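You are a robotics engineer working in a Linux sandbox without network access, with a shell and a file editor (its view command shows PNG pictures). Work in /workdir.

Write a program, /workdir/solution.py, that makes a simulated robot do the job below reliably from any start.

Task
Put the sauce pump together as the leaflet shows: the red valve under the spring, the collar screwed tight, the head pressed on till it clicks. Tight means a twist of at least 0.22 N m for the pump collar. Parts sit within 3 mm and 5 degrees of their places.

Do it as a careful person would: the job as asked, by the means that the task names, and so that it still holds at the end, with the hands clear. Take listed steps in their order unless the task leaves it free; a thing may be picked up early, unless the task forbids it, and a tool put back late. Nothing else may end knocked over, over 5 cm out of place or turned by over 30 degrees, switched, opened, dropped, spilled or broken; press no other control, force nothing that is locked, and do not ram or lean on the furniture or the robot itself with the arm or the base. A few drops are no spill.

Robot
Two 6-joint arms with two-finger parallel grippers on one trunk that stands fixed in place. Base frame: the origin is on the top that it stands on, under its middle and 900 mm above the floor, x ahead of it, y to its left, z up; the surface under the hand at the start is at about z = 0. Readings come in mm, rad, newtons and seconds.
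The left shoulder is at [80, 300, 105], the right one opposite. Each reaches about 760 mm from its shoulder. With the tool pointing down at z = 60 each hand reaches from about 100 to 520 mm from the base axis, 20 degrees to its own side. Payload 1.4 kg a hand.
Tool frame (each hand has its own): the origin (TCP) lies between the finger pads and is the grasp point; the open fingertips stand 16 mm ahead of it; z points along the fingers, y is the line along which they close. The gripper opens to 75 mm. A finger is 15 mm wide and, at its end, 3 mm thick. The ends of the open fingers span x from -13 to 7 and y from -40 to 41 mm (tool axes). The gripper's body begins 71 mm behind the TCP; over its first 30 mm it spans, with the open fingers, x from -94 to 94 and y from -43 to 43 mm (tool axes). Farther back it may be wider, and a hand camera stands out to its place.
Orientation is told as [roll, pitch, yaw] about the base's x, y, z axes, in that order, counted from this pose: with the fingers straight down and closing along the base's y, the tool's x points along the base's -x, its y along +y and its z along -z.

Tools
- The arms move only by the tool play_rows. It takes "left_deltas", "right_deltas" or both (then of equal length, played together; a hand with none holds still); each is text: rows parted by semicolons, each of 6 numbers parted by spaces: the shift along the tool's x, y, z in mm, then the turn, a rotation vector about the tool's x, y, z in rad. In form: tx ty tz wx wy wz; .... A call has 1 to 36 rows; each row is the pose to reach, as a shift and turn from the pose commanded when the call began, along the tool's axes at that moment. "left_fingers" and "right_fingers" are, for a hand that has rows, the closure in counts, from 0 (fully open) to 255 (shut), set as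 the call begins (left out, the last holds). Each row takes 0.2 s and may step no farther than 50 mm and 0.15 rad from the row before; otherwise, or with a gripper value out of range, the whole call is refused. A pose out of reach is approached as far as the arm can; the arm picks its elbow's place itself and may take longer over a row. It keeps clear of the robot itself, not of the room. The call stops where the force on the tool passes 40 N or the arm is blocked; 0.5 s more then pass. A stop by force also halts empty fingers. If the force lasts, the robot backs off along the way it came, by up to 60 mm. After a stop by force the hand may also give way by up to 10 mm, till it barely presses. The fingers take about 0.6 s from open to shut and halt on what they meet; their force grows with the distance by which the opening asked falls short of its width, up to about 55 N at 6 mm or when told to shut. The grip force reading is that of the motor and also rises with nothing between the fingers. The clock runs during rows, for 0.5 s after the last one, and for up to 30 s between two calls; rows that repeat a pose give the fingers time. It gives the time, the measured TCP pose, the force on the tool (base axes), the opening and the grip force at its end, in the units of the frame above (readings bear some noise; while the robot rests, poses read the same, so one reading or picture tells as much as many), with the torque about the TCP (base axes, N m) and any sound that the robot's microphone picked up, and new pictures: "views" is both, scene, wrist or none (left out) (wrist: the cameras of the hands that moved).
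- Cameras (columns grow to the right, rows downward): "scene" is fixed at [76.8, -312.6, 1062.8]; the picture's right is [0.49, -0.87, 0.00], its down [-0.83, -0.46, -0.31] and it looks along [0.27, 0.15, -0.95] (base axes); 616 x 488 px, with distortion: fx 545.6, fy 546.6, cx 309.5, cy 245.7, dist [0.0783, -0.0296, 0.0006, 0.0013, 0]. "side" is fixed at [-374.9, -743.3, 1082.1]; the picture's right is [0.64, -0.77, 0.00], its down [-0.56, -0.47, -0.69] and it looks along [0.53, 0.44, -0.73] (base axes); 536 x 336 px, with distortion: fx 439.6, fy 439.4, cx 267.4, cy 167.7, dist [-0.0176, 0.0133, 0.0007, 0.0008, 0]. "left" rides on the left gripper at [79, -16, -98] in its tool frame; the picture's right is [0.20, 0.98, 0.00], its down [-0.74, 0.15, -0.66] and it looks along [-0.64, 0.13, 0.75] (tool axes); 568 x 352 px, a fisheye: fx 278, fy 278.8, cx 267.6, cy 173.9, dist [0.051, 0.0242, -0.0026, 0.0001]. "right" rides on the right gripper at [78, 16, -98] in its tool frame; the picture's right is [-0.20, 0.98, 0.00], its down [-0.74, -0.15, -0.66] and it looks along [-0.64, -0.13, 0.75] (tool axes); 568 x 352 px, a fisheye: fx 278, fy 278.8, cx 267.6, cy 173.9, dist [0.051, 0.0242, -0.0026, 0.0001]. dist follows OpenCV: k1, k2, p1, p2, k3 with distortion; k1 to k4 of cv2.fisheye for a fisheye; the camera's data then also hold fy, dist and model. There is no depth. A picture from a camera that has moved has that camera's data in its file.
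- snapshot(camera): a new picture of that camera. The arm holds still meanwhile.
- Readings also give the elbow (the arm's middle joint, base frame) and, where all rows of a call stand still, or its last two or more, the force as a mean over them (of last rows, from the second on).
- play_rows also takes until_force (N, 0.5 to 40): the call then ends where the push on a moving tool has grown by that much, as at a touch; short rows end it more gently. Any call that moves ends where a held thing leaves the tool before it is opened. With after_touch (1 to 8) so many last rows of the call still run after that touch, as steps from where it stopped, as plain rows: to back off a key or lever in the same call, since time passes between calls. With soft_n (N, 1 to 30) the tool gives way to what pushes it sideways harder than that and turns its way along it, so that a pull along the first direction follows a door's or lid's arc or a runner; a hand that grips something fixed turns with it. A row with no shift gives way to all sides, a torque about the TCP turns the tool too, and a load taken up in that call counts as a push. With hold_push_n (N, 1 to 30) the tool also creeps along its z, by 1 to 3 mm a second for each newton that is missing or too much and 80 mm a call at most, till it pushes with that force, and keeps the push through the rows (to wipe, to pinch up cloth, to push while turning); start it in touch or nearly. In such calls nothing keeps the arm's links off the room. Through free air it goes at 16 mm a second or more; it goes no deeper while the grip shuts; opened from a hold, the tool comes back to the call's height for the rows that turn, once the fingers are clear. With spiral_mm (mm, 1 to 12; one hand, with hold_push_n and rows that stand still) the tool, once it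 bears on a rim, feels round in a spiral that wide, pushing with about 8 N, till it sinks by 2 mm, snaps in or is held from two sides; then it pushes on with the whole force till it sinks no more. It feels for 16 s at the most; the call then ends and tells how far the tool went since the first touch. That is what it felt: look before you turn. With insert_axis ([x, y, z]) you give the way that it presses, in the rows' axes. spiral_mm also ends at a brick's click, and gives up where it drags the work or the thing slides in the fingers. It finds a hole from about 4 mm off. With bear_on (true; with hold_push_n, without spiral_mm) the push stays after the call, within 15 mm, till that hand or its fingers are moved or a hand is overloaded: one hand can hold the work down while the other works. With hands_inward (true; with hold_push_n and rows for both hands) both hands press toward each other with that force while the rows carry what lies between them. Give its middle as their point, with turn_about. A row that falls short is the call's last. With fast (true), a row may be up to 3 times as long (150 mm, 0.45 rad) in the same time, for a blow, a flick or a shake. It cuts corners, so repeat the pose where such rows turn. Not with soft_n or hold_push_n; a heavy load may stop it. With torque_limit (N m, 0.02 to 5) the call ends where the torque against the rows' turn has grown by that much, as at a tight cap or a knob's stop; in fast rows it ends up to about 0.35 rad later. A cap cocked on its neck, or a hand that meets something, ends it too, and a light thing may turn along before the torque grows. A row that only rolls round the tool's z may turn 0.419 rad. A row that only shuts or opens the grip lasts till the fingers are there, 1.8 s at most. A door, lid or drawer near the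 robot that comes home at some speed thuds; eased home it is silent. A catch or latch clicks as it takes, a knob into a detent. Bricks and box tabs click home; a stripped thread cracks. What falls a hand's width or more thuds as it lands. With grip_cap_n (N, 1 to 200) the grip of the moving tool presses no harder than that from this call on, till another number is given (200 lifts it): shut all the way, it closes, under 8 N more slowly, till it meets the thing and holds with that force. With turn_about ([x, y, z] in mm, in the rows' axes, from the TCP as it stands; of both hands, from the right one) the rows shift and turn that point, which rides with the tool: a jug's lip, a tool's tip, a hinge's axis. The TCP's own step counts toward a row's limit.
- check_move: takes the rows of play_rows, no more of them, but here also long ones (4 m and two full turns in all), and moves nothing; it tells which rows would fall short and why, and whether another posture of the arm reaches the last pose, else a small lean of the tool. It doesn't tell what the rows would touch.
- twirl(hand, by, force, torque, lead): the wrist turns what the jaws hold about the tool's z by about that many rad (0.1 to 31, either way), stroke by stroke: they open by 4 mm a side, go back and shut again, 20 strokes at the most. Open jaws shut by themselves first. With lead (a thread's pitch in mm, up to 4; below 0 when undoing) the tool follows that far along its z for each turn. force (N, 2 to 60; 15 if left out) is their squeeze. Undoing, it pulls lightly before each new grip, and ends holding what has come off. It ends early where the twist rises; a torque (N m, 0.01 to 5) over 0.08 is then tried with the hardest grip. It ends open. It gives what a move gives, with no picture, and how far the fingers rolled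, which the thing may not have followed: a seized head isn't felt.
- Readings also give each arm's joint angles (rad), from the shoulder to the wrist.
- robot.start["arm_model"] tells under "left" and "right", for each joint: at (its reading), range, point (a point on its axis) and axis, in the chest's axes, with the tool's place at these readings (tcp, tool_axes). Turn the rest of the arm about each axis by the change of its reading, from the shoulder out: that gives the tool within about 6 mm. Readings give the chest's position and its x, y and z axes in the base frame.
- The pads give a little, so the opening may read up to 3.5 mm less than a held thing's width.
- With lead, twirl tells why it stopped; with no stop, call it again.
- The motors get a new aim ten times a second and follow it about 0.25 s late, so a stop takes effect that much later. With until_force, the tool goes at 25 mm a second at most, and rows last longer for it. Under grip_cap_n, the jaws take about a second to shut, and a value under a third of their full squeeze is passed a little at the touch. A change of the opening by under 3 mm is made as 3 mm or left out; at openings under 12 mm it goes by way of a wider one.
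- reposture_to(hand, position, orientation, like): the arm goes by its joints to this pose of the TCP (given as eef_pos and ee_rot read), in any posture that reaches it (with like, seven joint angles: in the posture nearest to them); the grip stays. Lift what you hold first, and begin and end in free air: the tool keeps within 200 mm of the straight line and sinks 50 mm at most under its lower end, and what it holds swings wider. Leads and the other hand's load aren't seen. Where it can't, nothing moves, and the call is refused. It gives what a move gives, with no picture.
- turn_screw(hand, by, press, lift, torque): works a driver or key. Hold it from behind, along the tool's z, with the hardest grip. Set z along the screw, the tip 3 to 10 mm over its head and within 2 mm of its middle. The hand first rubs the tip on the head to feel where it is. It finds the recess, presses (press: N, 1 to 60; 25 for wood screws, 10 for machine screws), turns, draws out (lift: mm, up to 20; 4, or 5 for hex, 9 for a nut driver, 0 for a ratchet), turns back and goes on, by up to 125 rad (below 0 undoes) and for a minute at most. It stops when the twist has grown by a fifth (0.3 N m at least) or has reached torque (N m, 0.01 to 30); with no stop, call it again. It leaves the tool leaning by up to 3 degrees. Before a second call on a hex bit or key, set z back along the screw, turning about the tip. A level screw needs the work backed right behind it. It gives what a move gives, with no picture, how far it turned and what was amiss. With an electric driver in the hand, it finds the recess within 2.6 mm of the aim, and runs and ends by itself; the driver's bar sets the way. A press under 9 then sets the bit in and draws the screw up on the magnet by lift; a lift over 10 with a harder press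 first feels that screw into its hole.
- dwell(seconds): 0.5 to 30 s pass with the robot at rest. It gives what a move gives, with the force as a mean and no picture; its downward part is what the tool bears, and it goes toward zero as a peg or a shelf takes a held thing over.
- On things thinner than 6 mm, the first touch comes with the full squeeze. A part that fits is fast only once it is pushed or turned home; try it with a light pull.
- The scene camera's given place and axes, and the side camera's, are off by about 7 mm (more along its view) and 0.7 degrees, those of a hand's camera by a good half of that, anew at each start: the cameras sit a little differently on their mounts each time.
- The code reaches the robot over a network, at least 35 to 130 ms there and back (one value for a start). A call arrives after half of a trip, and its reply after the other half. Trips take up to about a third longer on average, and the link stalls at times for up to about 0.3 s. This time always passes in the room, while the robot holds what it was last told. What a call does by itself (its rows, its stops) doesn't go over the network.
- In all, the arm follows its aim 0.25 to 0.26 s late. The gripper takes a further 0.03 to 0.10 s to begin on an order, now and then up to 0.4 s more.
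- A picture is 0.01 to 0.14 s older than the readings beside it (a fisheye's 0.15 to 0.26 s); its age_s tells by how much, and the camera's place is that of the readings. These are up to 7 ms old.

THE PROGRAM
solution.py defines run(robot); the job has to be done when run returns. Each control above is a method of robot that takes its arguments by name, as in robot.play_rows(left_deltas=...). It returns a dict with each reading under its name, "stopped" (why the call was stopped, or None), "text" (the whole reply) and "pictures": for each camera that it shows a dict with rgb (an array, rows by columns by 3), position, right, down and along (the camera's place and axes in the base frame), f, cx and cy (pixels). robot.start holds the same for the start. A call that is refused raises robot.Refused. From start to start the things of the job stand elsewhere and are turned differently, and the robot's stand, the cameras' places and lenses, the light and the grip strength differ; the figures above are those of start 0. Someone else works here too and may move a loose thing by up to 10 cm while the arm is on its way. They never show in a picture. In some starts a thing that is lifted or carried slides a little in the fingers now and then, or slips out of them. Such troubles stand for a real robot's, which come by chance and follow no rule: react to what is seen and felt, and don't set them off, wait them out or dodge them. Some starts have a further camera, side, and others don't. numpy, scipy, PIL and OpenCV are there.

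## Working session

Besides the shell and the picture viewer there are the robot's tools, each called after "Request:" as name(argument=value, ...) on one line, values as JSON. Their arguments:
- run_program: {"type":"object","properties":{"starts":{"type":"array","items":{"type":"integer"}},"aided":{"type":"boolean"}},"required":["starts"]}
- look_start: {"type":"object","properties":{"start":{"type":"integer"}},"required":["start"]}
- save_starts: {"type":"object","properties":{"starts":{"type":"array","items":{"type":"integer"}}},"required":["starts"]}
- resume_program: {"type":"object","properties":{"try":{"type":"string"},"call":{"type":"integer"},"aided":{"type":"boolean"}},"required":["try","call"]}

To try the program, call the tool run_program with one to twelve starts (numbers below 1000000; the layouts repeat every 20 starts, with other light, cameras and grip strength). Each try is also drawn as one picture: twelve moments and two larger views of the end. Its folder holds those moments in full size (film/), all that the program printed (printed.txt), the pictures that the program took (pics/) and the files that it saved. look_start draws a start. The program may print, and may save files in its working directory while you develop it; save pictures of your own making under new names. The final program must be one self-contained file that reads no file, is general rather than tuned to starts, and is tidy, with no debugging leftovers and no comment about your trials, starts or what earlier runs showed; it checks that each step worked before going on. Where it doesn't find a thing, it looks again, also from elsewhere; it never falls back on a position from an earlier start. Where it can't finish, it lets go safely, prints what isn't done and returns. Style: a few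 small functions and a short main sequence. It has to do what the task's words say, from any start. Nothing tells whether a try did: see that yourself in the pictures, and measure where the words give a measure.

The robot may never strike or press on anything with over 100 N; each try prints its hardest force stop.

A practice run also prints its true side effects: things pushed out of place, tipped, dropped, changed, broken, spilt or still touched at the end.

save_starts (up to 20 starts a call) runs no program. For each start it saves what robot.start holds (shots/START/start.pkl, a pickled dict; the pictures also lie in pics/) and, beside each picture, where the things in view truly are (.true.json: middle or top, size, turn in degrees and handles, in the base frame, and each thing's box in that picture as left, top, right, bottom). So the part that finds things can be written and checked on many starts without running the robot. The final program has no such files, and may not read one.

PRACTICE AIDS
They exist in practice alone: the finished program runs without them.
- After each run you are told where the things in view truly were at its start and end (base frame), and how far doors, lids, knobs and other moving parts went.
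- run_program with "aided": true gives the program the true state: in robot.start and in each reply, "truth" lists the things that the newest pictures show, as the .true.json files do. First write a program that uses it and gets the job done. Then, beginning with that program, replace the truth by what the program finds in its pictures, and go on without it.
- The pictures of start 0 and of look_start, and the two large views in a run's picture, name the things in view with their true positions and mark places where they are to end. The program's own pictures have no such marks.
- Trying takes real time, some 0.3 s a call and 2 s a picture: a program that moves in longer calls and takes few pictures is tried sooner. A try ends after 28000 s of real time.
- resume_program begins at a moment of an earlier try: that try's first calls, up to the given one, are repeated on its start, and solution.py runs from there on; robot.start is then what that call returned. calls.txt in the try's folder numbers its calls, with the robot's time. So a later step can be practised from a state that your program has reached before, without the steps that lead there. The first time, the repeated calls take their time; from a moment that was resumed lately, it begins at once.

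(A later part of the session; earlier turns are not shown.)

```bash
cd /workdir; cat src/b_shapes.py src/f_job.py | cut -c1-260
```

```text
# ---------------------------------------------------------------- shapes

class Solid:
    """The convex hull of some corners, with points spread along its edges."""

    def __init__(self, corners, colour=None):
        self.corners, self.colour = np.array(corners, float), colour
        self.centre = self.corners.mean(0)
        self.radius = norm(self.corners - self.centre, axis=1).max()
        hull = ConvexHull(self.corners)
        self.planes, normals, samples = np.unique(hull.equations.round(5), axis=0), hull.equations[:, :3], []
        for face, k in zip(*np.nonzero(hull.neighbors > np.arange(len(normals))[:, None])):
            other = hull.neighbors[face, k]
            if normals[face] @ normals[other] < 0.9999:
                a, b = self.corners[np.delete(hull.simplices[face], k)]
                count = int(norm(b - a) / max(3, self.radius / 12)) + 1
                samples += [(a + (i + 0.5) / count * (b - a), (b - a) / count, normals[face], normals[other])
                            for i in range(count)]
        self.points, self.along, *self.faces = np.moveaxis(np.array(samples), 1, 0)

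    @cached_property
    def skin(self):
        """Points spread over the surface."""
        spacing, triangles = np.clip(self.radius / 9, 4, 14), self.corners[ConvexHull(self.corners).simplices]
        shares = np.array([(a, b, 24 - a - b) for a in range(25) for b in range(25 - a)]) / 24
        points = np.vstack([self.corners, *(shares @ triangles)])
        return points[np.unique(np.round(points / spacing), axis=0, return_index=True)[1]]

    def moved(self, pose):
        return Solid(apply(pose, self.corners), self.colour)

    def distance(self, points, within):
        """Negative inside; from outside a lower bound, which is a close one within that distance."""
        distance = norm(points - self.centre, axis=-1) - self.radius
        near = distance < within
        distance[near] = (points[near] @ self.planes[:, :3].T + self.planes[:, 3]).max(-1)
        return distance

    def hides(self, eye, points, depth=1.0):
        """Whether the line from the eye to each point, drawn out by depth, passes through the solid."""
        lines, middle = points - eye, self.centre - eye
        hidden = (lines @ middle) ** 2 > (lines ** 2).sum(-1) * (middle @ middle - self.radius ** 2)
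        if hidden.any():
            slope = lines[hidden] @ self.planes[:, :3].T + 1e-12
            meet = -(eye @ self.planes[:, :3].T + self.planes[:, 3] + 0.05) / slope
            enter, leave = np.where(slope < 0, meet, 0).max(-1), np.where(slope > 0, meet, depth).min(-1)
            hidden[hidden] = np.maximum(enter, 0) < np.minimum(leave, depth)
        return hidden


def slab(width, depth, corner, low, high, colour=None):
    """An upright block with rounded corners."""
    angles = (np.arange(32) + 0.5) * np.pi / 16
    round_ = np.c_[np.cos(angles), np.sin(angles)]
    rim = np.sign(round_) * [width / 2 - corner, depth / 2 - corner] + 1.002 * corner * round_
    return Solid([(*point, z) for point in rim for z in (low, high)], colour)


def disc(width, low, high, colour=None):
    return slab(width, width, width / 2, low, high, colour)


def lathe(colour, *profile):
    """A round solid from pairs of width and height."""
    return Solid(np.vstack([disc(width, z, z + 1).corners[::2] for width, z in profile]), colour)


def hole(width, height):
    return disc(width, height - 0.05, height + 0.05, "hole")


def box(x, y, z, colour=None):
    return Solid(list(itertools.product(x, y, z)), colour)


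@dataclass(eq=False)
class Thing:
    name: str
    solids: list
    pose: np.ndarray = None
    berth: float = 1.0  # how wide a berth it is given, compared with other things

    def outline(self, eye):
        """Where each coloured solid ends as seen from the eye: its colour and, in the thing's frame, the points,
        the outward directions and the steps along the edge."""
        eye = place(inv(self.pose) @ shift(eye))
        for solid in (solid for solid in self.solids if solid.colour):
            facing = [((eye - solid.points) * normals).sum(1) > 0 for normals in solid.faces]
            rim = np.nonzero(facing[0] != facing[1])[0]
            for other in (other for other in self.solids if other is not solid):
                rim = rim[~other.hides(eye, solid.points[rim], 9 if other.colour == solid.colour else 1)]
            yield solid.colour, solid.points[rim], sum(solid.faces)[rim], solid.along[rim]

    def hides(self, eye, points):
        eye, points = place(inv(self.pose) @ shift(eye)), apply(inv(self.pose), points)
        return np.any([solid.hides(eye, points) for solid in self.solids], axis=0)

    def distance(self, points, within=30.0):
        local = apply(inv(self.pose), points)
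        return np.min([solid.distance(local, within) for solid in self.solids], axis=0)

    def at(self, pose):
        return replace(self, pose=pose)


def clearance(movers, obstacles, enough=12.0):
    """The narrowest gap, counted in berths, for each pose in the movers' stacks of poses."""
    gaps = np.full(len(movers[0].pose), enough)
    pieces = [(mover.pose, solid) for mover in movers for solid in mover.solids]
    centres = np.array([place(poses @ shift(solid.centre)) for poses, solid in pieces])
    for obstacle in obstacles:
        for (poses, solid), distance in zip(pieces, obstacle.distance(centres)):
            near = np.flatnonzero((distance - solid.radius < gaps * obstacle.berth) & (gaps > -5))
            for some in (near[begin:begin + 30] for begin in range(0, len(near), 30)):
                gap = obstacle.distance(apply(poses[some], solid.skin), enough * obstacle.berth).min(-1) / obstacle.berth
                gaps[some] = np.minimum(gaps[some], gap)
    return gaps


FINGER = np.array([(5.94, 0, 14.53), (5.94, 2.6, 14.53), (-6.11, 0, 14.53), (-6.11, 2.6, 14.53), (-18.63, 0, 0.53),
                   (-18.63, 4, 0.53), (6.57, 6.93, -12.85), (7.23, 16.75, -38), (7.3, 0, -57), (7.3, 16.75, -57),
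                   (-66, 0, -57), (-66, 9, -57)])
FINGERS = [Solid(FINGER), Solid(FINGER * [1, -1, 1])]
PALM = box((-99, 26), (-47, 47), (-101, -52))
BODY = [disc(62, -135, -80).moved(shift(-44 * X)),
        box((-20, 70), (-22, 22), (-112, -88)), box((58, 98), (-36, 36), (-122, -80)),
        box((-80, -8), (-42, 42), (-200, -130))]
LINKS = [box((-48, 48), (-50, 50), (150, 305)), box((-95, -22), (-38, 38), (-30, 245)), box((-38, 38), (-42, 42), (-35, 100))]


def hand(tool, opening):
    fingers = [Thing("finger", [finger], tool @ shift(sign * opening / 2 * Y)) for finger, sign in zip(FINGERS, (1, -1))]
    return fingers + [Thing("palm", [PALM], tool), Thing("body", BODY, tool)]


def hands(view):
    """What of the grippers can get in a picture's way."""
    pieces = [(name, piece) for name in SIDES for piece in hand(*view.hands[name])]
    return [piece for name, piece in pieces if (name, piece.name) != (view.camera, "body")]


def limbs(arm, joints, opening):
    """The hand and the arm's links, as things."""
    frames = arm.model.links(joints)
    return hand(frames[-1], opening) + [Thing("link", [link], frame) for link, frame in zip(LINKS, frames)]


BOARD_TOP, BOARD_COLOUR = 12.0, np.array([100, 130, 161])
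SOCKETS = [disc(width, 0, height).moved(shift([x, y, BOARD_TOP]))
           for x, y, width, height in ((75, -125, 30, 8), (75, 125, 38, 16), (75, -200, 10, 14))]
BOARD = [slab(260, 620, 14, 0, BOARD_TOP, "blue"), *SOCKETS]
PLUNGER_SOCKET = np.array([75, -125, BOARD_TOP])
BEHIND = [Solid([(x, y, z) for x, z in ((190, 0), (360, 270), (420, 270), (420, 0)) for y in (0, 490)]),  # the leaflet
          box((175, 260), (-150, -45), (0, 28)), box((224, 400), (-165, -25), (0, 102)),  # the printer
          box((97, 400), (-545, -345), (0, 58)), box((240, 400), (-620, -245), (0, 230)),  # the sealer
          box((15, 130), (325, 550), (0, 105)), box((110, 400), (440, 800), (0, 330))]  # jars and the grinder


def fixtures(board):
    """What stands fast: the top, the board with its sockets, the robot's feet, and room for what is behind the board."""
    feet = [disc(width, 0, height).moved(shift([x, y, 0]))
            for x, y, width, height in ((0, 0, 110, 600), (60, 300, 110, 150), (60, -300, 110, 150))]
    return [Thing("top", [box((-300, 900), (-900, 900), (-50, -1.5))], np.eye(4), 0.3),
            Thing("board", [slab(266, 626, 14, 0, BOARD_TOP - 1)], board.pose, 0.3), Thing("behind", BEHIND, board.pose, 0.7),
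            Thing("sockets", SOCKETS, board.pose), Thing("feet", feet, np.eye(4))]


@dataclass
class Gate:
    """Where a rim of a part has to pass a rim of one that is in place."""
    target: str
    own: float  # the two rims' heights in their parts' frames
    other: float
    depth: float  # how far the part is led in
    inside: float  # how far it has to go to be surely past the rim
    force: float = 7.0  # the push that this may take
    feel: tuple = (3.5, 5)  # how widely to feel about for the opening
    catch: float = 0.0  # how far off the middle it may be for a harder push to be of use
    blocked: float = 0.0  # how far the part that went in before may still stick out there
    narrows: float = 0.0  # how much lower the way is narrowest


@dataclass(eq=False)
class Part(Thing):
    """A part of the pump; its frame lies in the middle of its underside. Heights on the pump count from the
    crock's underside, and the crock's label and the head's spout point along x."""
    grips: tuple = ()  # where it can be held: height and width, best first
    turns: int = 24  # in how many positions about its axis it is the same
    gates: tuple = ()  # the narrow places that it has to pass
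    mouth: float = 0.0  # its height when just clear of the pump
    free: float = 0.0  # the height from which it can be let go
    seat: float = 0.0  # its height when home
    spare: float = 2.0  # how much higher it may be left
    sway: float = 1.5  # by about how many degrees it can lean there
    lean: float = 4.0  # by how many degrees it may be left leaning
    force: float = 8.0  # the hardest push that it is given
    reversible: bool = False
    peg: bool = False  # it goes into a hole that the fingers cannot follow it into

    @property
    def middle(self):
        return self.solids[0].centre * Z

    @property
    def length(self):
        return max(solid.corners[:, 2].max() for solid in self.solids)


NECK_TOP, BARREL_TOP = 120.0, 130.0
SUNK = ("valve", "spring")  # these are only set into the barrel; the plunger takes them home


@cache
def joined(first, *others):
    """The solids of these parts as they sit on the pump, in the first one's frame."""
    return first.solids + [solid.moved(shift((part.seat - first.seat) * Z)) for part in others for solid in part.solids]


def pump_parts():
    """The parts in the leaflet's order."""
    spout = disc(7.3, 15, 59, "brown").moved(shift(15.3 * Z) @ turn(Y, 90 * DEG))
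    nozzle = disc(7, 0, 9, "brown").moved(shift([58, 0, 15.3]) @ turn(Y, 142 * DEG))
    ring = dict(solids=[disc(24, 0, 12, "yellow"), hole(13, 0), hole(13, 12)], grips=((11, 24), (13, 24), (6, 24)),
                gates=(Gate("plunger", 0, 95, 20, 15, narrows=10),), mouth=197, free=178, spare=3, lean=6, reversible=True)
    parts = [
        Part("crock", [slab(110, 110, 8, 1, 99, "cream"), slab(111.5, 111.5, 8, 0, 100, "pale"),
                       slab(100, 100, 6, 100, 100.1, "hole")], turns=1),
        Part("lid", [slab(114, 114, 10, 9, 11, "white"), slab(113, 113, 10, 6, 9), slab(98, 98, 8, 0, 6),
                     disc(35.5, 11, 26, "steel"), hole(28, 26.5)],
             grips=((23, 36), (25, 36)), turns=4, gates=(Gate("crock", 0, 100, 6, 3),),
             mouth=100, free=94, seat=94, spare=3.3, lean=1.9),
        Part("barrel", [lathe("white", (24, 0), (28, 2), (28, 86)), disc(35, 86, 96, "white"), hole(22.4, 96)],
             grips=((95, 35), (68, 28), (50, 28), (32, 28), (14, 28)), gates=(Gate("lid", 0, 26, 14, 3, 9, (2.5,), 2.2),),
             mouth=120, free=103, seat=34, sway=0.4, force=24, peg=True),
        Part("valve", [lathe("red", (17, 0), (20.5, 1.7), (20.5, 14.3), (17, 16))], grips=((17, 21), (15, 21), (8, 21)),
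             gates=(Gate("barrel", 0, 96, 7, 1.5, 13, (), 2.2),),
             mouth=130, free=126, seat=40, spare=90, force=16, reversible=True, peg=True),
        Part("spring", [disc(20, 0, 46, "coil")], grips=((42, 20), (25, 20)),
             gates=(Gate("barrel", 0, 96, 10, 5.5, 15, (), 1.3, 11),),
             mouth=130, free=100, seat=56, spare=48, force=29, reversible=True, peg=True),
        Part("plunger", [disc(20.5, 0, 17.5, "black"), disc(22, 7, 11.7, "white"),
                         disc(12, 17.5, 85, "steel"), lathe("steel", (7.7, 85), (7.7, 93), (5, 95))],
             grips=((58, 12), (72, 12)), gates=(Gate("barrel", 0, 96, 10, 5, 25, (), 1.3, 14),),
             mouth=130, free=104, seat=102, spare=4, sway=5, lean=12, force=33, peg=True),
        Part("collar", [disc(46, 0, 26, "black"), hole(12.8, 26), hole(36, 0)], grips=((17, 46), (21, 46), (13, 46)),
             gates=(Gate("plunger", 22, 95, 20, 15, narrows=10), Gate("barrel", 0, 96, 8, 4)),
             mouth=197, free=121, seat=108),
        Part("first ring", **ring, seat=134),
        Part("second ring", **ring, seat=146),
        Part("head", [lathe("brown", (33, 0), (34, 0.5), (34, 19.9), (30, 23.3)), spout, nozzle], grips=((14, 34), (18, 34)),
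             turns=1, gates=(Gate("plunger", 0, 95, 9, 4, 15, (2.5, 4), 2.2),),
             mouth=197, free=188, seat=188, spare=3, sway=7, lean=3, force=28)]
    return {part.name: part for part in parts}
# ---------------------------------------------------------------- the work top

BERTHS = (1.3, 1.6, 2, 2.5, 3)  # ever wider berths to give the other arm, until the robot is content


def parked(arm):
    return solve_joints(arm.side, tool_pose([60, 560 * arm.side, 240], 90 * DEG * arm.side, 25 * DEG))


class Bench:
    """What is known of the work top and of the pump so far, and ways to learn more."""

    def __init__(self, robot):
        self.rig, self.parts = Rig(robot), pump_parts()
        self.arms, self.crock = list(self.rig.arms.values()), self.parts["crock"]
        self.board, self.floor, self.views, self.fixtures, self.fitted = None, None, [], [], []
        self.errand = None  # the arm that was last sent to work, and the joints that it was sent to

    def covers(self, *without):
        return [part for part in self.parts.values() if part.pose is not None and part not in without]

    def things(self, *without, pump=0.5):
        """All that the arms keep clear of, the pump by this berth; while a part is missing, it may stand anywhere."""
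        missing, unknown = [part for part in self.parts.values() if part.pose is None], []
        if missing:
            height = max(part.length for part in missing) + 18
            unknown.append(Thing("unknown", [box((-230, 200), (-400, 400), (0, height))], self.board.pose, 0.6))
        if missing and self.fitted:
            height = max(part.mouth + part.length for part in missing)
            unknown.append(Thing("unknown", [slab(120, 120, 20, 100, height)], self.crock.pose, 0.6))
        known = [replace(part, berth=pump) if part in self.fitted else part for part in self.covers(*without)]
        return self.fixtures + unknown + known

    def obstacles(self, arm, berth, then=()):
        """These and the other arm, where it is and where it goes then."""
        other = self.rig.other(arm)
        pieces = [piece for joints in (other.joints(), *then) for piece in limbs(other, joints, other.opening())]
        return self.things(arm.load, pump=1.0) + [replace(piece, berth=berth) for piece in pieces]

    def travel(self, arm, joints, parking=False):
        if np.isnan(joints).any():
            raise NoWay(f"a place is out of the {arm.name} arm's reach")
        self.errand = self.errand if parking else (arm, joints)
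        for berth in BERTHS:
            way = route(arm, joints, self.obstacles(arm, berth))
            if self.rig.allows(arm, way) or parking and berth == BERTHS[-1]:
                break
        else:
            raise NoWay(f"the {arm.name} arm would come too near the robot")
        arm.swing(*way, opening=None if arm.load else 75)

    def park(self, *arms):
        for arm in arms:
            if abs(arm.joints() - parked(arm)).max() > 0.1:
                self.travel(arm, parked(arm), parking=True)

    def look(self, camera):
        self.views.append(self.rig.look(camera))
        return self.views[-1]

    def take_post(self, arm, target, down, near, side=None, then=()):
        """Sets the arm's camera on the target, as nearly as may be that many degrees above it, that near, and on that
        side; it leaves the other arm room to go through the joints in then."""
        options = [lookouts(arm, target, near + np.array([0, 30, 60, 100, 150]), aside) for aside in (0, -0.7, 0.75)]
        joints, eyes = map(np.concatenate, zip(*options))
        lines = unit(eyes - target)
        costs = abs(np.arcsin(lines[:, 2]) / DEG - down) / 15 + norm(eyes - target, axis=1) / 70 + abs(joints[:, 5]) / 4
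        costs[len(options[0][0]):] += 1
        if side is not None:
            costs += 4 * norm(unit(lines[:, :2]) - unit(side[:2]), axis=1)
        for cover in self.obstacles(arm, 1):
            costs += 5 * cover.hides(target, eyes) * (cover.distance(target[None]) > 6)
        joints = joints[np.argsort(costs)]
        for berth in BERTHS:
            obstacles = self.obstacles(arm, berth, then)
            while len(joints) and not (clear := clearance(limbs(arm, joints[:60], 75), obstacles, 26.0) > 25).any():
                joints = joints[60:]
            if len(joints):
                post, joints = joints[clear.argmax()], joints[clear.argmax() + 1:]
                with suppress(NoWay):
                    way = route(arm, post, self.obstacles(arm, berth))
                    if self.rig.allows(arm, way, then):
                        arm.swing(*way, opening=75)
                        return True
        return False

    def look_round(self, target, down=45, near=190):
        """Takes two near pictures of a place, from the left and from the right."""
        views = []
        for side in (1, -1):
            arm = self.arms[int(target[1] + 170 * side < 0)]
            self.park(self.rig.other(arm))
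            if self.take_post(arm, target, down, near, side * Y - 0.8 * X):
                views.append(self.look(arm.name))
        return views

    def calibrate(self):
        for arm in self.arms:
            heading = -arm.side * arm.joints()[0]
            raised = tool_pose(place(shift([60, 300 * arm.side, 240]) @ turn(Z, heading) @ shift(280 * X)), heading, 25 * DEG)
            arm.swing(solve_joints(arm.side, raised), parked(arm), opening=75)
        self.board = find_board(self.look("scene"))
        for arm in self.arms:
            looks = np.array(LOOKS) * [1, arm.side, 1, arm.side * DEG, DEG, arm.side * DEG]
            stops = solve_joints(arm.side, tool_pose(looks[:, :3], *looks[:, 3:].T))
            for joints in stops:
                arm.swing(joints)
                self.look(arm.name)
            arm.swing(stops[0], parked(arm))
        calibrate(self.rig, self.views, self.board)
        balance_colours(self.rig, self.views, self.board)
        self.fixtures = fixtures(self.board)

    def scan(self, down=55):
        """Takes pictures of the whole board from above."""
        self.park(*self.arms)
        self.look("scene")
        spots = place(self.board.pose @ shift(np.outer([270, 90, -90, -270], Y)))
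        for arm in self.arms:
            for spot in spots[::arm.side]:
                if arm.side * spot[1] > -200 and self.take_post(arm, spot, down, 290):
                    self.look(arm.name)
            self.park(arm)

    def locate(self, part, hints=(), dropped=False):
        """Finds a part in the pictures so far; while they leave doubt, looks nearer, farther afield and from elsewhere."""
        part.pose = None
        for attempt, sure in enumerate((0.38, 0.29, 0.24, 0.2, 0.17)):
            found = find(self.views, part, self.board, 90 if attempt < 3 else 220, self.covers())
            if dropped:
                deck = self.crock.pose @ shift(((105 if self.fitted else 100) - BOARD_TOP) * Z)
                found += find(self.views, part, Thing("deck", [slab(114, 114, 10, 0, BOARD_TOP)], deck), 0, self.covers())
            if len(hints):
                pose, score = find_near(self.views, part, hints, self.covers() + [self.board])
                found.append((pose, 1.3 * score))
            found = best_first(found)
            rivals = [score - 0.25 for pose, score in found if norm(place(pose - found[0][0])) > 30]
            if found and found[0][1] > sure + 0.5 * max(rivals + [0]):
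                part.pose = found[0][0]
                return
            if attempt == 2 or not found:
                self.scan(35 + 8 * attempt)
            for pose, _ in found[:1 + (attempt > 0)]:
                self.look_round(place(pose @ shift(part.middle)), 55 - 6 * attempt)
        raise Trouble(f"the {part.name} is nowhere to be seen")

    def find_label(self):
        """Turns the crock's frame so that its x points to the label."""
        for _ in range(4):
            shares = label_shares(self.views, self.crock, self.covers(self.crock))
            guesses = np.where(np.isnan(shares), 0.33, shares)
            if np.sort(guesses)[-1] > np.sort(guesses)[-2] + 0.15:
                self.move_pump(self.crock.pose @ turn(Z, guesses.argmax() * 90 * DEG) @ inv(self.crock.pose))
                self.rig.up, self.floor = self.crock.pose[:3, 2], self.crock.pose[2, 3]
                return
            for side in np.argsort(-guesses)[:2]:
                face = self.crock.pose @ turn(Z, side * 90 * DEG) @ shift([65, 0, 45])
                arm = self.arms[int(face[1, 3] + 400 * face[1, 0] < 0)]
                self.park(self.rig.other(arm))
                if self.take_post(arm, place(face), 35, 220, face[:3, 0]):
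                    self.look(arm.name)
        raise Trouble("the crock's label is not to be seen")

    def survey(self):
        self.calibrate()
        self.scan()
        plunger, socketed = self.parts["plunger"], self.board.pose @ shift(PLUNGER_SOCKET)
        if find_near(self.views, plunger, [socketed], [self.board])[1] > 0.13:
            plunger.pose = socketed
        for name in ("crock", "lid", "barrel", "collar", "head", "first ring", "second ring", "valve", "spring"):
            self.locate(self.parts[name])
        if plunger.pose is None:
            self.locate(plunger, [socketed])
        self.find_label()

    def find_again(self, part):
        """Looks how a part has come to lie that was just set down."""
        self.views.clear()
        self.look_round(place(part.pose @ shift(part.middle)), 55)
        self.locate(part, [part.pose])

    def survey_again(self, handled):
        """Takes new pictures, and looks for the part that was handled last and for all that is no longer where it was."""
        hints = []
        if handled.pose is not None and handled not in self.fitted:
            if not (handled.name in SUNK and self.on_pump(handled) and self.height(handled) < handled.seat + handled.spare):
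                hints, handled.pose = [handled.pose], None
        self.views.clear()
        self.scan()
        if self.fitted:
            self.find_pump()
        for part in self.covers(*self.fitted, handled, *[self.crock] * bool(self.fitted)):
            pose, score = refit(self.views, part, part.pose, self.board, self.covers(part))
            part.pose = None if score < 0.15 else pose if score > 0.3 else part.pose
        if self.crock.pose is None:
            self.locate(self.crock)
            self.find_label()
        if hints and norm(place(hints[0] - self.crock.pose)[:2]) < 25:
            lowest = handled.mouth - handled.length / 2 if handled.name in SUNK else handled.seat - 7
            hints.extend(self.crock.pose @ shift(np.arange(handled.mouth, lowest, -8)[:, None] * Z))
        for part in self.parts.values():
            if part.pose is None:
                self.locate(part, hints * (part is handled), dropped=part is handled)

    def find_pump(self):
        """Finds the crock with all that is on it, in case that it was moved."""
        pump = replace(self.crock, solids=joined(self.crock, *(part for part in self.fitted if part.name not in SUNK)))
        before, others = self.crock.pose, self.covers(self.crock, *self.fitted)
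        pose, score = refit(self.views, pump, before, self.board, others)
        pose, score = best_first(find(self.views, pump, self.board, 90, others) + [(pose, 1.2 * score)])[0]
        if norm(place(pose - before)) > 20 and score > 0.15:
            self.move_pump(pose @ inv(before))
            self.find_label()
            self.seat(self.fitted)
        self.find_lid()

    def find_lid(self):
        """Brings the pump's pose up to date by its lid. Returns how that lies, and where the crock truly stands under it."""
        lid, others = self.parts["lid"], self.covers(self.crock, *self.fitted)
        top = Thing("lid", joined(*(part for part in self.fitted if part.name not in SUNK)), lid.pose)
        views = self.look_round(place(lid.pose), 30, 210)
        if len(views) < 2:
            raise Trouble("the hands cannot look at the pump")
        top.pose, _ = fit(views, top, freedoms((5, 5, 3), (1, 1, 3)), others + [self.crock])
        crock = self.crock.at(shift((self.floor - self.crock.pose[2, 3]) * Z) @ self.crock.pose)
        crock.pose, _ = fit(views, crock, freedoms((6, 6, 0), (0, 0, 4)), others + [top])
        looses = [freedoms((1.5, 1.5, 1.5), (2, 2, 1.5)), freedoms((2, 2, 0), (0, 0, 1.5))]
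        (pose, score), (stand, _) = fit_pair(views, [top, crock], looses, [10 * Z, 80 * Z], others)
        if score < 0.2:
            raise Trouble("the pump is not where it was")
        self.move_pump(shift(place(pose - lid.pose)) @ lid.pose @ turn(Z, yaw(inv(lid.pose) @ pose)) @ inv(lid.pose))
        return pose, stand

    def on_pump(self, part):
        local = inv(self.crock.pose) @ part.pose
        return norm(local[:2, 3]) < 7 and abs(local[2, 2]) > 0.95 and part.seat - 15 < self.height(part) < part.mouth - 1

    def height(self, part):
        """Of the part's lower end, counted from the crock's underside."""
        return min((inv(self.crock.pose) @ pose)[2, 3] for pose in same_poses(part, part.pose))

    def seat(self, parts):
        for part in parts:
            part.pose = self.crock.pose @ shift(part.seat * Z)

    def move_pump(self, move):
        for part in {self.crock, *self.fitted}:
            part.pose = move @ part.pose
```

```bash
cd /workdir; cat lg.sh; ./lg.sh 048_start200 900 1080 | cut -c1-220 | head -120
```

```text
#!/bin/bash
# lg.sh run from to
awk -v a=$2 -v b=$3 '$1>=a && $1<=b' runs/$1*/log.txt | grep -v "${4:-find \|refit\|shares\|located\|arrive\|twist\|NOT ALL}" | sed 's/  */ /g; s/\. / /g; s/\.\]/]/g; s/\[ /[/g' | cut -c1-170
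 902 approach right head 0.42 [-0.1 1.7 1.9]
 906 closed 32.60 34.00
 913 watch d249 down 19 off-y 5
 915 sight plunger 0.42/0.43 at [-5.2 6.6 17.1] t4.3 y3.7 dp [-0.7 -0.1 1.4] dt [3.1 0.4 -0.2] TRUE [-9 1 215] t4 dy1 tt0.9 [1 1 102] t1 dy95
 919 sight plunger 0.46/0.42 at [-1.5 -1.2 5.8] t0.6 y1.7 dp [-0.6 -0.3 0.5] dt [-0.5 0.6 -0.2] TRUE [0 1 202] t1 dy-3 tt1.3 [1 1 102] t1 dy95
 923 sight plunger 0.43/0.43 at [-0.9 -0.4 5.5] t1.0 y1.8 dp [-0.4 -0.1 0.4] dt [-0.4 0.6 -0.1] TRUE [1 1 202] t1 dy-5 tt1.6 [1 1 102] t1 dy95
 932 lower f15 left 4.9 maxF 16 [0.7 0.5 0.3] off [0.8 -0.6]
 933 wiggle (2.5,) [0.8 -0.9 -0.1] [-2 -0.5 3.3]
 939 lower f15 left 4.2 maxF 16 [-2.9 -0.8 4.4] off [1.6 0.9]
 941 sight plunger 0.41/0.47 at [1.4 -1 -4.8] t3.2 y1.9 dp [0.2 0.1 0.1] dt [2.8 -1.5 0.1] TRUE [3 2 192] t2 dy-7 tt2.1 [2 1 102] t2 dy94
 941 ENTER True
 945 HEARD ['heard: snap'] {'heard': 'snap'}
 946 lower f28 left 10.7 maxF 20 [-3.4 -2.8 6.9] off [0.1 1.3]
 949 watch d191 down 14 off-y 13
 951 sight plunger 0.44/0.48 at [0.9 -0.7 -8.5] t0.8 y-0.0 dp [-0.9 -0.6 0.3] dt [-0.3 0.8 -1.3] TRUE [4 2 189] t1 dy-8 tt2.5 [2 1 102] t2 dy94
 955 watch d190 down 22 off-y 3
 957 INSPECT 0.44/0.51 [1.4 -1.8 189.1] t2.6 y-5.0 TRUE [1 0 189] t3 dy-8 L [1 0 94] t0 dy0 crock 65] t0 y142 err [3.4 0.8 2.6] T t0 y142
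 957 PUSH_AGAIN
 964 approach left head 0.33 [-1.5 -1.6 2.1]
 969 closed 32.90 34.00
 973 lower f7 left 14.4 maxF 8 [-0.9 -1.6 0.6] off [0.9 -2.2]
 975 watch d221 down 18 off-y 40
 977 sight plunger 0.44/0.54 at [-1.4 -0.4 -7.8] t3.5 y-0.3 dp [0.3 -0.5 -0.4] dt [0.3 -2.2 0.9] TRUE [2 -1 189] t3 dy-5 tt2.5 [2 0 102] t0 dy97
 981 sight plunger 0.44/0.53 at [-0.4 0.7 -8.1] t0.6 y0.3 dp [-0 0 -0.3] dt [0.5 -0.4 0.2] TRUE [2 1 188] t0 dy-4 tt2.5 [2 1 102] t1 dy97
 985 watch d187 down 49 off-y 5
 987 INSPECT 0.48/0.53 [0.5 -1.2 189.4] t2.2 y-5.2 TRUE [1 0 189] t1 dy-4 L [1 0 94] t0 dy0 crock 5] t0 y142 err [4.3 -2.3 3.3] T t0 y142
 987 PUSH_AGAIN
 992 approach left head 0.44 [0.6 -0.5 1.1]
 997 closed 32.90 34.00
1004 lower f7 left 14.1 maxF 8 [-1.1 2.8 0.3] off [0.2 -1.8]
1007 watch d190 down 17 off-y 32
1009 sight plunger 0.26/0.41 0.46/0.41 at [-2.2 -0.5 -8.6] t2.1 y-59.1 dp [0.5 -0.6 -0.1] dt [-1.2 -0.2 2.3] TRUE [2 -4 188] t1 dy-57 tt3.1 [2 -2 102] t3 dy44
1009 TROUBLE a place is out of the left arm's reach
1009 FREE_HANDS
1013 SURVEY
1053 LID 0.49/0.55 [0.3 -3.5 95 ] t1.8 y-1.2 TRUE [1 0 94] t0 dy0 stand 65] t0 y143 err [0.3 0.9 3.4] T t0 y142
1053 pump [237 -176 66] t0 y142 err [3.3 -0.9 4.4] T t0 y142
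1053 PUSH_AGAIN
1060 approach left head 0.30 [1.9 -1.4 2 ]
1065 closed 32.60 34.00
1070 lower f7 left 19.3 maxF 10 [1.2 1 2 ] off [-9.7 -14.5]
1070 TROUBLE the right arm has no free way
1070 TROUBLE the right arm has no free way
1072 watch d218 down 18 off-y 50
1074 sight plunger 0.22/0.20 0.33/0.26 at [-9.3 -0.8 -8.9] t12.1 y-64.9 dp [-1.4 -1.9 -0.3] dt [-9.2 -5.4 6.5] TRUE [-2 -16 192] t9 dy-91 tt3.1 [-1 -8 108] t9 dy10
1079 sight plunger 0.23/0.37 0.25/0.38 at [-1 -0.9 -4.5] t1.9 y-5.8 dp [0.9 -0 -0.1] dt [-0.4 1.6 -4.4] TRUE [2 -8 196] t11 dy-25 tt3.4 [1 -3 106] t3 dy72
```

```bash
cd /workdir; cat src/e_plan.py | cut -c1-240
```

```text
# ---------------------------------------------------------------- planning

TIGHT = 0.42  # the twist that is given to the collar, in N m
BACK_OFF, LIFT, SPARE = 55.0, 35.0, 15.0  # the way in along the fingers, the way up, and the opening beyond a part's width
HOVER = 5.0  # how high over a rim a part is lined up with it
GRAZING = -100
SPINS = turn(Z, np.arange(0, 360, 15) * DEG)


@dataclass
class Grasps:
    """Ways to hold a part, as arrays over heading and kind: the tool in the part's frame, the width held, and merit."""
    tools: np.ndarray
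    widths: np.ndarray
    merits: np.ndarray


@cache
def grasps_of(part, heading=0, more=0):
    """Across the part's axis at each of its grips and at any lean, and by its two ends. Heading and more, in degrees,
    give the grasps in between."""
    kinds = [(height, width, lean + more, 0, rank) for rank, (height, width) in enumerate(part.grips) for lean in range(-145, 146, 10)]
    kinds += [(part.middle[2], part.length, 90, roll, 4) for roll in (-90, 90) if part.length < 50]
    height, width, lean, roll, rank = np.array(kinds, float).T
    tools = SPINS[:, None] @ tool_pose(height[:, None] * Z, heading * DEG, lean * DEG, roll * DEG) @ shift(-PINCH)
    widths = np.tile(width, (len(SPINS), 1))
    unlike = len(SPINS) // part.turns
    gaps = clearance(hand(tools[:unlike].reshape(-1, 4, 4), widths[:unlike].reshape(-1, 1) + 3), [part.at(np.eye(4))], 1.0)
    return Grasps(tools, widths, np.float32(np.where(np.resize(gaps, widths.shape) > 0.7, -rank, -np.inf)))


def ease(arm, stations, wanted, obstacles):
    """How comfortably the arm takes all stations, each a pair of tool poses and openings; -inf where it cannot,
    far below zero where it might graze something or itself, and lower near its mishaps."""
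    joints = np.array([arm.model.solve(tools[wanted]) for tools, _ in stations])
    slack, cramped = room(joints, 36).min(0), room(joints).min(0) < 0.04
    gaps = np.where(slack > 0.04, 10.0, -9)
    for q, (_, openings) in zip(joints, stations):
        open_ = gaps > -4.5
        if open_.any():
            movers = limbs(arm, q[open_], np.minimum(openings[wanted][open_, None], 75))
            gaps[open_] = np.minimum(gaps[open_], clearance(movers, obstacles, 10.0))
    mishaps = sum(np.exp(-4 * norm(joints - mishap, axis=-1).min(0) ** 2) for mishap in arm.mishaps)
    comfort = np.minimum(slack, 0.3) / 0.1 + gaps / 2 + GRAZING * ((gaps < 3) * (1.3 - gaps / 20) + 0.7 * cramped) - 7 * mishaps ** 2
    scores = np.full(wanted.shape, -np.inf, np.float32)
    scores[wanted] = np.where(gaps > -4.5, comfort, -np.inf)
    return scores


def ease_at_rest(arms, pose, grasps, obstacles):
    """For each arm and grasp: the ease of taking a part up from this pose, or of setting it down there."""
    tools, opening = pose @ grasps.tools, grasps.widths + SPARE
    stations = [(tools @ shift(-back * Z), opening + 75 * (back > 30)) for back in (0, 10, 22, BACK_OFF)]
    stations.append((shift(LIFT * Z) @ tools, grasps.widths))
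    lean = np.pi - tilt(tools)
    wanted = np.isfinite(grasps.merits).any(0) & (lean < 50 * DEG + place(tools)[..., 2] / 150)
    return np.array([ease(arm, stations, wanted, obstacles) - abs(lean - 20 * DEG) / (30 * DEG) for arm in arms], np.float32)


def lowest_hold(part, tools):
    """How far down on the pump the part can be carried, with the tool held like this in the part's frame."""
    fingertips = apply(tools, FINGER[:6])[..., 2].min(-1)
    return np.maximum(part.seat, (part.mouth if part.peg else part.seat) + 1.7 - fingertips)


def arrival(part):
    """The height on the pump to which a part is brought before it is looked at."""
    return part.mouth + 16 + part.gates[0].blocked / 2


def steep(arm, grasps):
    """Whether the hand's camera looks down on the part rather than at its side."""
    return unit(place(grasps.tools @ arm.model.mount - grasps.tools @ shift(PINCH)))[..., 2] > np.cos(38 * DEG)


def ease_at_pump(arms, part, crock, grasps, obstacles):
    """The same for putting it on the pump. It is better if the hand's camera sees what the part goes into, and if
    the other arm can look along the line on which the fingers close, as a part may swing about that line."""
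    height, lean = lowest_hold(part, grasps.tools), np.pi - tilt(grasps.tools)
    low, high = crock @ shift(height[..., None] * Z) @ grasps.tools, crock @ shift(arrival(part) * Z) @ grasps.tools
    opening = grasps.widths + SPARE
    stations = [(low, opening), (high, grasps.widths), (low @ shift(-BACK_OFF * Z), opening)]
    wanted = np.isfinite(grasps.merits) & (height <= part.free) & (lean < 110 * DEG) & (abs(grasps.tools[..., 2, 1]) < 0.5)
    below = place(inv(grasps.tools @ arms[0].model.mount) @ shift(-12 * Z))
    unseen = ramp(abs(np.arctan2(below[..., 1], below[..., 2])), 28 * DEG, 36 * DEG)
    merits = -abs(lean - 20 * DEG) / (20 * DEG) - 3 * steep(arms[0], grasps) - 4 * unseen
    return np.array([ease(arm, stations, wanted, obstacles) + merits
                     + 3 * abs(low[..., :2, 1] @ unit(place(crock)[:2] - [80, -300 * arm.side])) for arm in arms], np.float32)


def spun(eases):
    """The eases for each of the SPINS that the part may be given."""
    return np.array([np.roll(eases, -k, -2) for k in range(len(SPINS))])


def same_poses(part, pose):
    return [pose] + part.reversible * [pose @ shift(2 * part.middle) @ turn(X, np.pi)]


@dataclass
class Carry:
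    """One taking up and setting down: the part as it lies and as it is to lie, and the tool in its frame."""
    score: float
    arm: Arm
    start: np.ndarray
    end: np.ndarray
    tool: np.ndarray
    width: float


def best_carry(arms, grasps, starts, taking, ends, putting):
    """Taking and putting hold the eases at each of the starts and ends."""
    scores = np.array(taking)[:, None] + putting + grasps.merits
    start, end, arm, *grasp = np.unravel_index(scores.argmax(), scores.shape)
    return Carry(scores.max(), arms[arm], starts[start], ends[end], grasps.tools[tuple(grasp)], grasps.widths[tuple(grasp)])


def stops_at(spot, arms, part, board, grasps, obstacles):
    """Ways to leave a part at a spot: upright, tipped so that it falls upright, or on its side.

    For each: its poses over all spins, the ease of putting it so, and of taking it up again."""
    def eases(way):
        pose = resting(part, shift(spot) @ way @ shift(-part.middle), board)
        fits = clearance([part.at(pose @ SPINS)], obstacles) > 1
        return pose @ SPINS, spun(ease_at_rest(arms, pose, grasps, obstacles)) + np.float32(np.where(fits, 0, -np.inf))[:, None, None, None]

    poses, upright = eases(np.eye(4))
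    stops = [(poses, upright + 6, upright)]
    for spin in SPINS[::3]:
        if part.length < 30:
            stops.append((*eases(spin @ turn(Y, 30 * DEG) @ inv(spin)), upright))
        if part.name != "lid":
            poses, lying = eases(spin @ turn(Y, -90 * DEG))
            stops.append((poses, lying - 2, lying))
    return stops


def free_spots(part, board, things):
    """Places on the board with room all round for the part and a hand, the roomiest first."""
    spots = apply(board.pose, np.transpose(grid(np.arange(-80, 81, 20), np.arange(-250, 251, 25), [BOARD_TOP])))
    gaps = np.min([thing.distance(spots + 14 * Z) for thing in things if thing.name not in ("top", "board")], axis=0)
    gaps, chosen = np.minimum(gaps, 90) - norm(spots - place(part.pose), axis=1) / 20, []
    for spot in spots[np.argsort(-gaps)]:
        if all(norm(spot - other) > 90 for other in chosen):
            chosen.append(spot)
    return chosen[:3]


def axis_grasps(arms, crock, leans, heights, opening, obstacles):
    """For each arm and lean: the tool poses all round the pump at the first height, and its ease at all heights."""
    for arm, lean in itertools.product(arms, leans):
        tools = [crock @ tool_pose(height * Z, np.arange(72) * 5 * DEG, lean * DEG) @ shift(-PINCH) for height in heights]
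        stations = [(poses, np.full(72, opening)) for poses in (*tools, tools[0] @ shift(-BACK_OFF * Z))]
        yield arm, tools[0], ease(arm, stations, np.ones(72, bool), obstacles) - lean / 5


def route(arm, goal, obstacles, wide=25):
    """Joints to pass on a free way to the goal: straight, or raised at the shoulder, or by ever wider detours.
    It keeps that wide of things, or half as wide if it must."""
    def gaps(path):
        movers = limbs(arm, path, arm.opening() if arm.load else 75)
        if arm.load:
            movers.append(arm.load.at(arm.model.tool(path) @ arm.hold))
        return clearance(movers, obstacles, 30.0)

    def free(a, b):
        path = arm.between(a, b, 0.4)
        from_ends = norm(place(arm.model.tool(path))[:, None] - place(arm.model.tool(ends)), axis=-1)
        needed = np.minimum((np.minimum(at_ends, 22) - 3 + wide / 200 * from_ends).min(1), wide)
        return room(path).min() > min(0.02, room(ends).min() - 0.01) and (gaps(path) >= needed).all()

    ends, random = np.array([arm.joints(), goal]), np.random.default_rng(0)
    at_ends, trees = gaps(ends), [[[ends[0]]], [[goal]]]
    if free(*ends):
        return [goal]
    for attempt in range(150):
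        own, other = trees[attempt % 2], trees[1 - attempt % 2]
        way = own[random.integers(len(own)) * (attempt > 20)]
        stop = way[-1] - min(0.12 * (attempt // 2 + 1), 0.6) * np.eye(6)[1] if attempt < 10 else \
            way[-1] + random.normal([0, -0.2, 0, 0, 0, 0], 0.3)
        if free(way[-1], stop):
            own.append(way + [stop])
            for rest in sorted(other, key=lambda rest: norm(rest[-1] - stop))[:3]:
                if free(stop, rest[-1]):
                    return (own[-1] + rest[::-1])[::1 - 2 * (attempt % 2)][1:]
    if wide > 20:
        return route(arm, goal, obstacles, wide / 2)
    raise NoWay(f"the {arm.name} arm has no free way")


def lookouts(arm, target, distances, aside):
    """Joints from which the arm's camera sees a point just beyond its fingertips, or that far to the picture's side;
    with the camera's places."""
    heading, lean, roll, distance = grid(np.arange(0, 360, 12) * DEG, np.arange(5, 70, 10) * DEG,
                                         np.arange(-100, 101, 50) * DEG, distances)
    seen = apply(arm.model.mount, distance[:, None] * unit([aside, -0.24, 1]))
    joints = arm.model.solve(tool_pose(target, heading, lean, roll) @ shift(-seen))
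    joints = joints[room(joints) > 0.08]
    return joints, place(arm.model.tool(joints) @ arm.model.mount)
```

```bash
cd /workdir; ls runs/048_start200* | head -20; ls runs/048_start200/pics | awk -F_ '$1>=985 && $1<=1012' | tr '\n' ' '; awk '$1>=985 && $1<=1009' runs/048_start200/log.txt | cut -c1-200; sed -n 1,200p exp.py | grep -n "def " 
```

```text
b0171_lid.pkl
b0183_insert.pkl
b0215_barrel.pkl
b0230_insert.pkl
b0283_press.pkl
b0311_valve.pkl
b0326_insert.pkl
b0362_spring.pkl
b0374_insert.pkl
b0432_plunger.pkl
b0445_insert.pkl
b0526_collar.pkl
b0537_insert.pkl
b0617_screw.pkl
b0716_firstring.pkl
b0731_insert.pkl
b0768_secondring.pkl
b0782_insert.pkl
b0861_head.pkl
b0909_insert.pkl
1001_right.json 1001_right.png 1002_left.json 1002_left.png 1011_right.json 1011_right.png 1012_left.json 1012_left.png  985    watch d187 down 49 off-y 5
 987   INSPECT 0.48/0.53 [  0.5  -1.2 189.4] t2.2 y-5.2 TRUE [  1.   0. 189.] t1 dy-4 L [ 1.  0. 94.] t0 dy0 crock 5.] t0 y142 err [ 4.3 -2.3  3.3] T t0 y142
 987  PUSH_AGAIN
 992   approach left head 0.44 [ 0.6 -0.5  1.1]
 997   closed 32.90 34.00
1004   lower f7 left 14.1 maxF 8 [-1.1  2.8  0.3] off [ 0.2 -1.8]
1007   watch d190 down 17 off-y 32
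1009   sight plunger 0.26/0.41 0.46/0.41 at [-2.2 -0.5 -8.6] t2.1 y-59.1 dp [ 0.5 -0.6 -0.1] dt [-1.2 -0.2  2.3] TRUE [  2.  -4. 188.] t1 dy-57 tt3.1 [  2.  -2. 102.] t3 dy44
1009   TROUBLE a place is out of the left arm's reach
1009  FREE_HANDS
6:def log(*a):
10:    def __init__(s,robot): s.r=robot;s.start=robot.start;s.Refused=robot.Refused;s.truth={};s.n=0;s.t=0;s.note(robot.start);S.spy=s
11:    def note(s,r):
17:    def __getattr__(s,n):
19:        def f(**k):
26:def true_pose(part,t):
30:def centre(p,pose=None):
32:def tr(p,pose=None):
38:def vs(p,pose=None):
43:def rel(p):
49:def slim(v): return dict(v.__dict__,hands=dict(v.hands))
50:def vdump(views,name='views.pkl'): pickle.dump([slim(v) for v in views],open(name,'wb'))
51:def mkview(d):
53:def vload(name): return [mkview(d) for d in pickle.load(open(name,'rb'))]
54:def dump(b,name,views=True,**k):
57:def restore(b,name):
65:def resume(robot,path):
68:def oops():
70:def overlay(v,things,centre,half,size=330,covers=()):
79:def hook(owner,name,after=None,before=None):
82:    def g(*a,**k):
92:def limit(n):
95:def trace():
99:    def show(b,part,target,c,half):
102:    def scs(): return ' '.join('%.2f/%.2f'%(r[0][1],r[1][1]) for r in S.R)
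103:    def sight_(r,b,arm,gate,**k):
106:    def inspect_(r,b,arm,part):
109:    def presight(b,arm,gate,**k): S.pre=dict(poses={n:p.pose for n,p in b.parts.items()},hold=arm.hold,fitted=[p.name for p in b.fitted],part=(arm.load or gate).name,gate=arm.load and arm.load.gates.index(gate),k=k);S.b=b;S.R=[]
114:    def watch_(r,b,arm,h,*a):
119:    def lid_(r,b):
124:    def appr(r,b,arm,tool,t,c,p):
132:    def twist(r,rig,c,**k):
151:def verdict(b):
155:def calls(run):
160:def pic_of(run,n):
```

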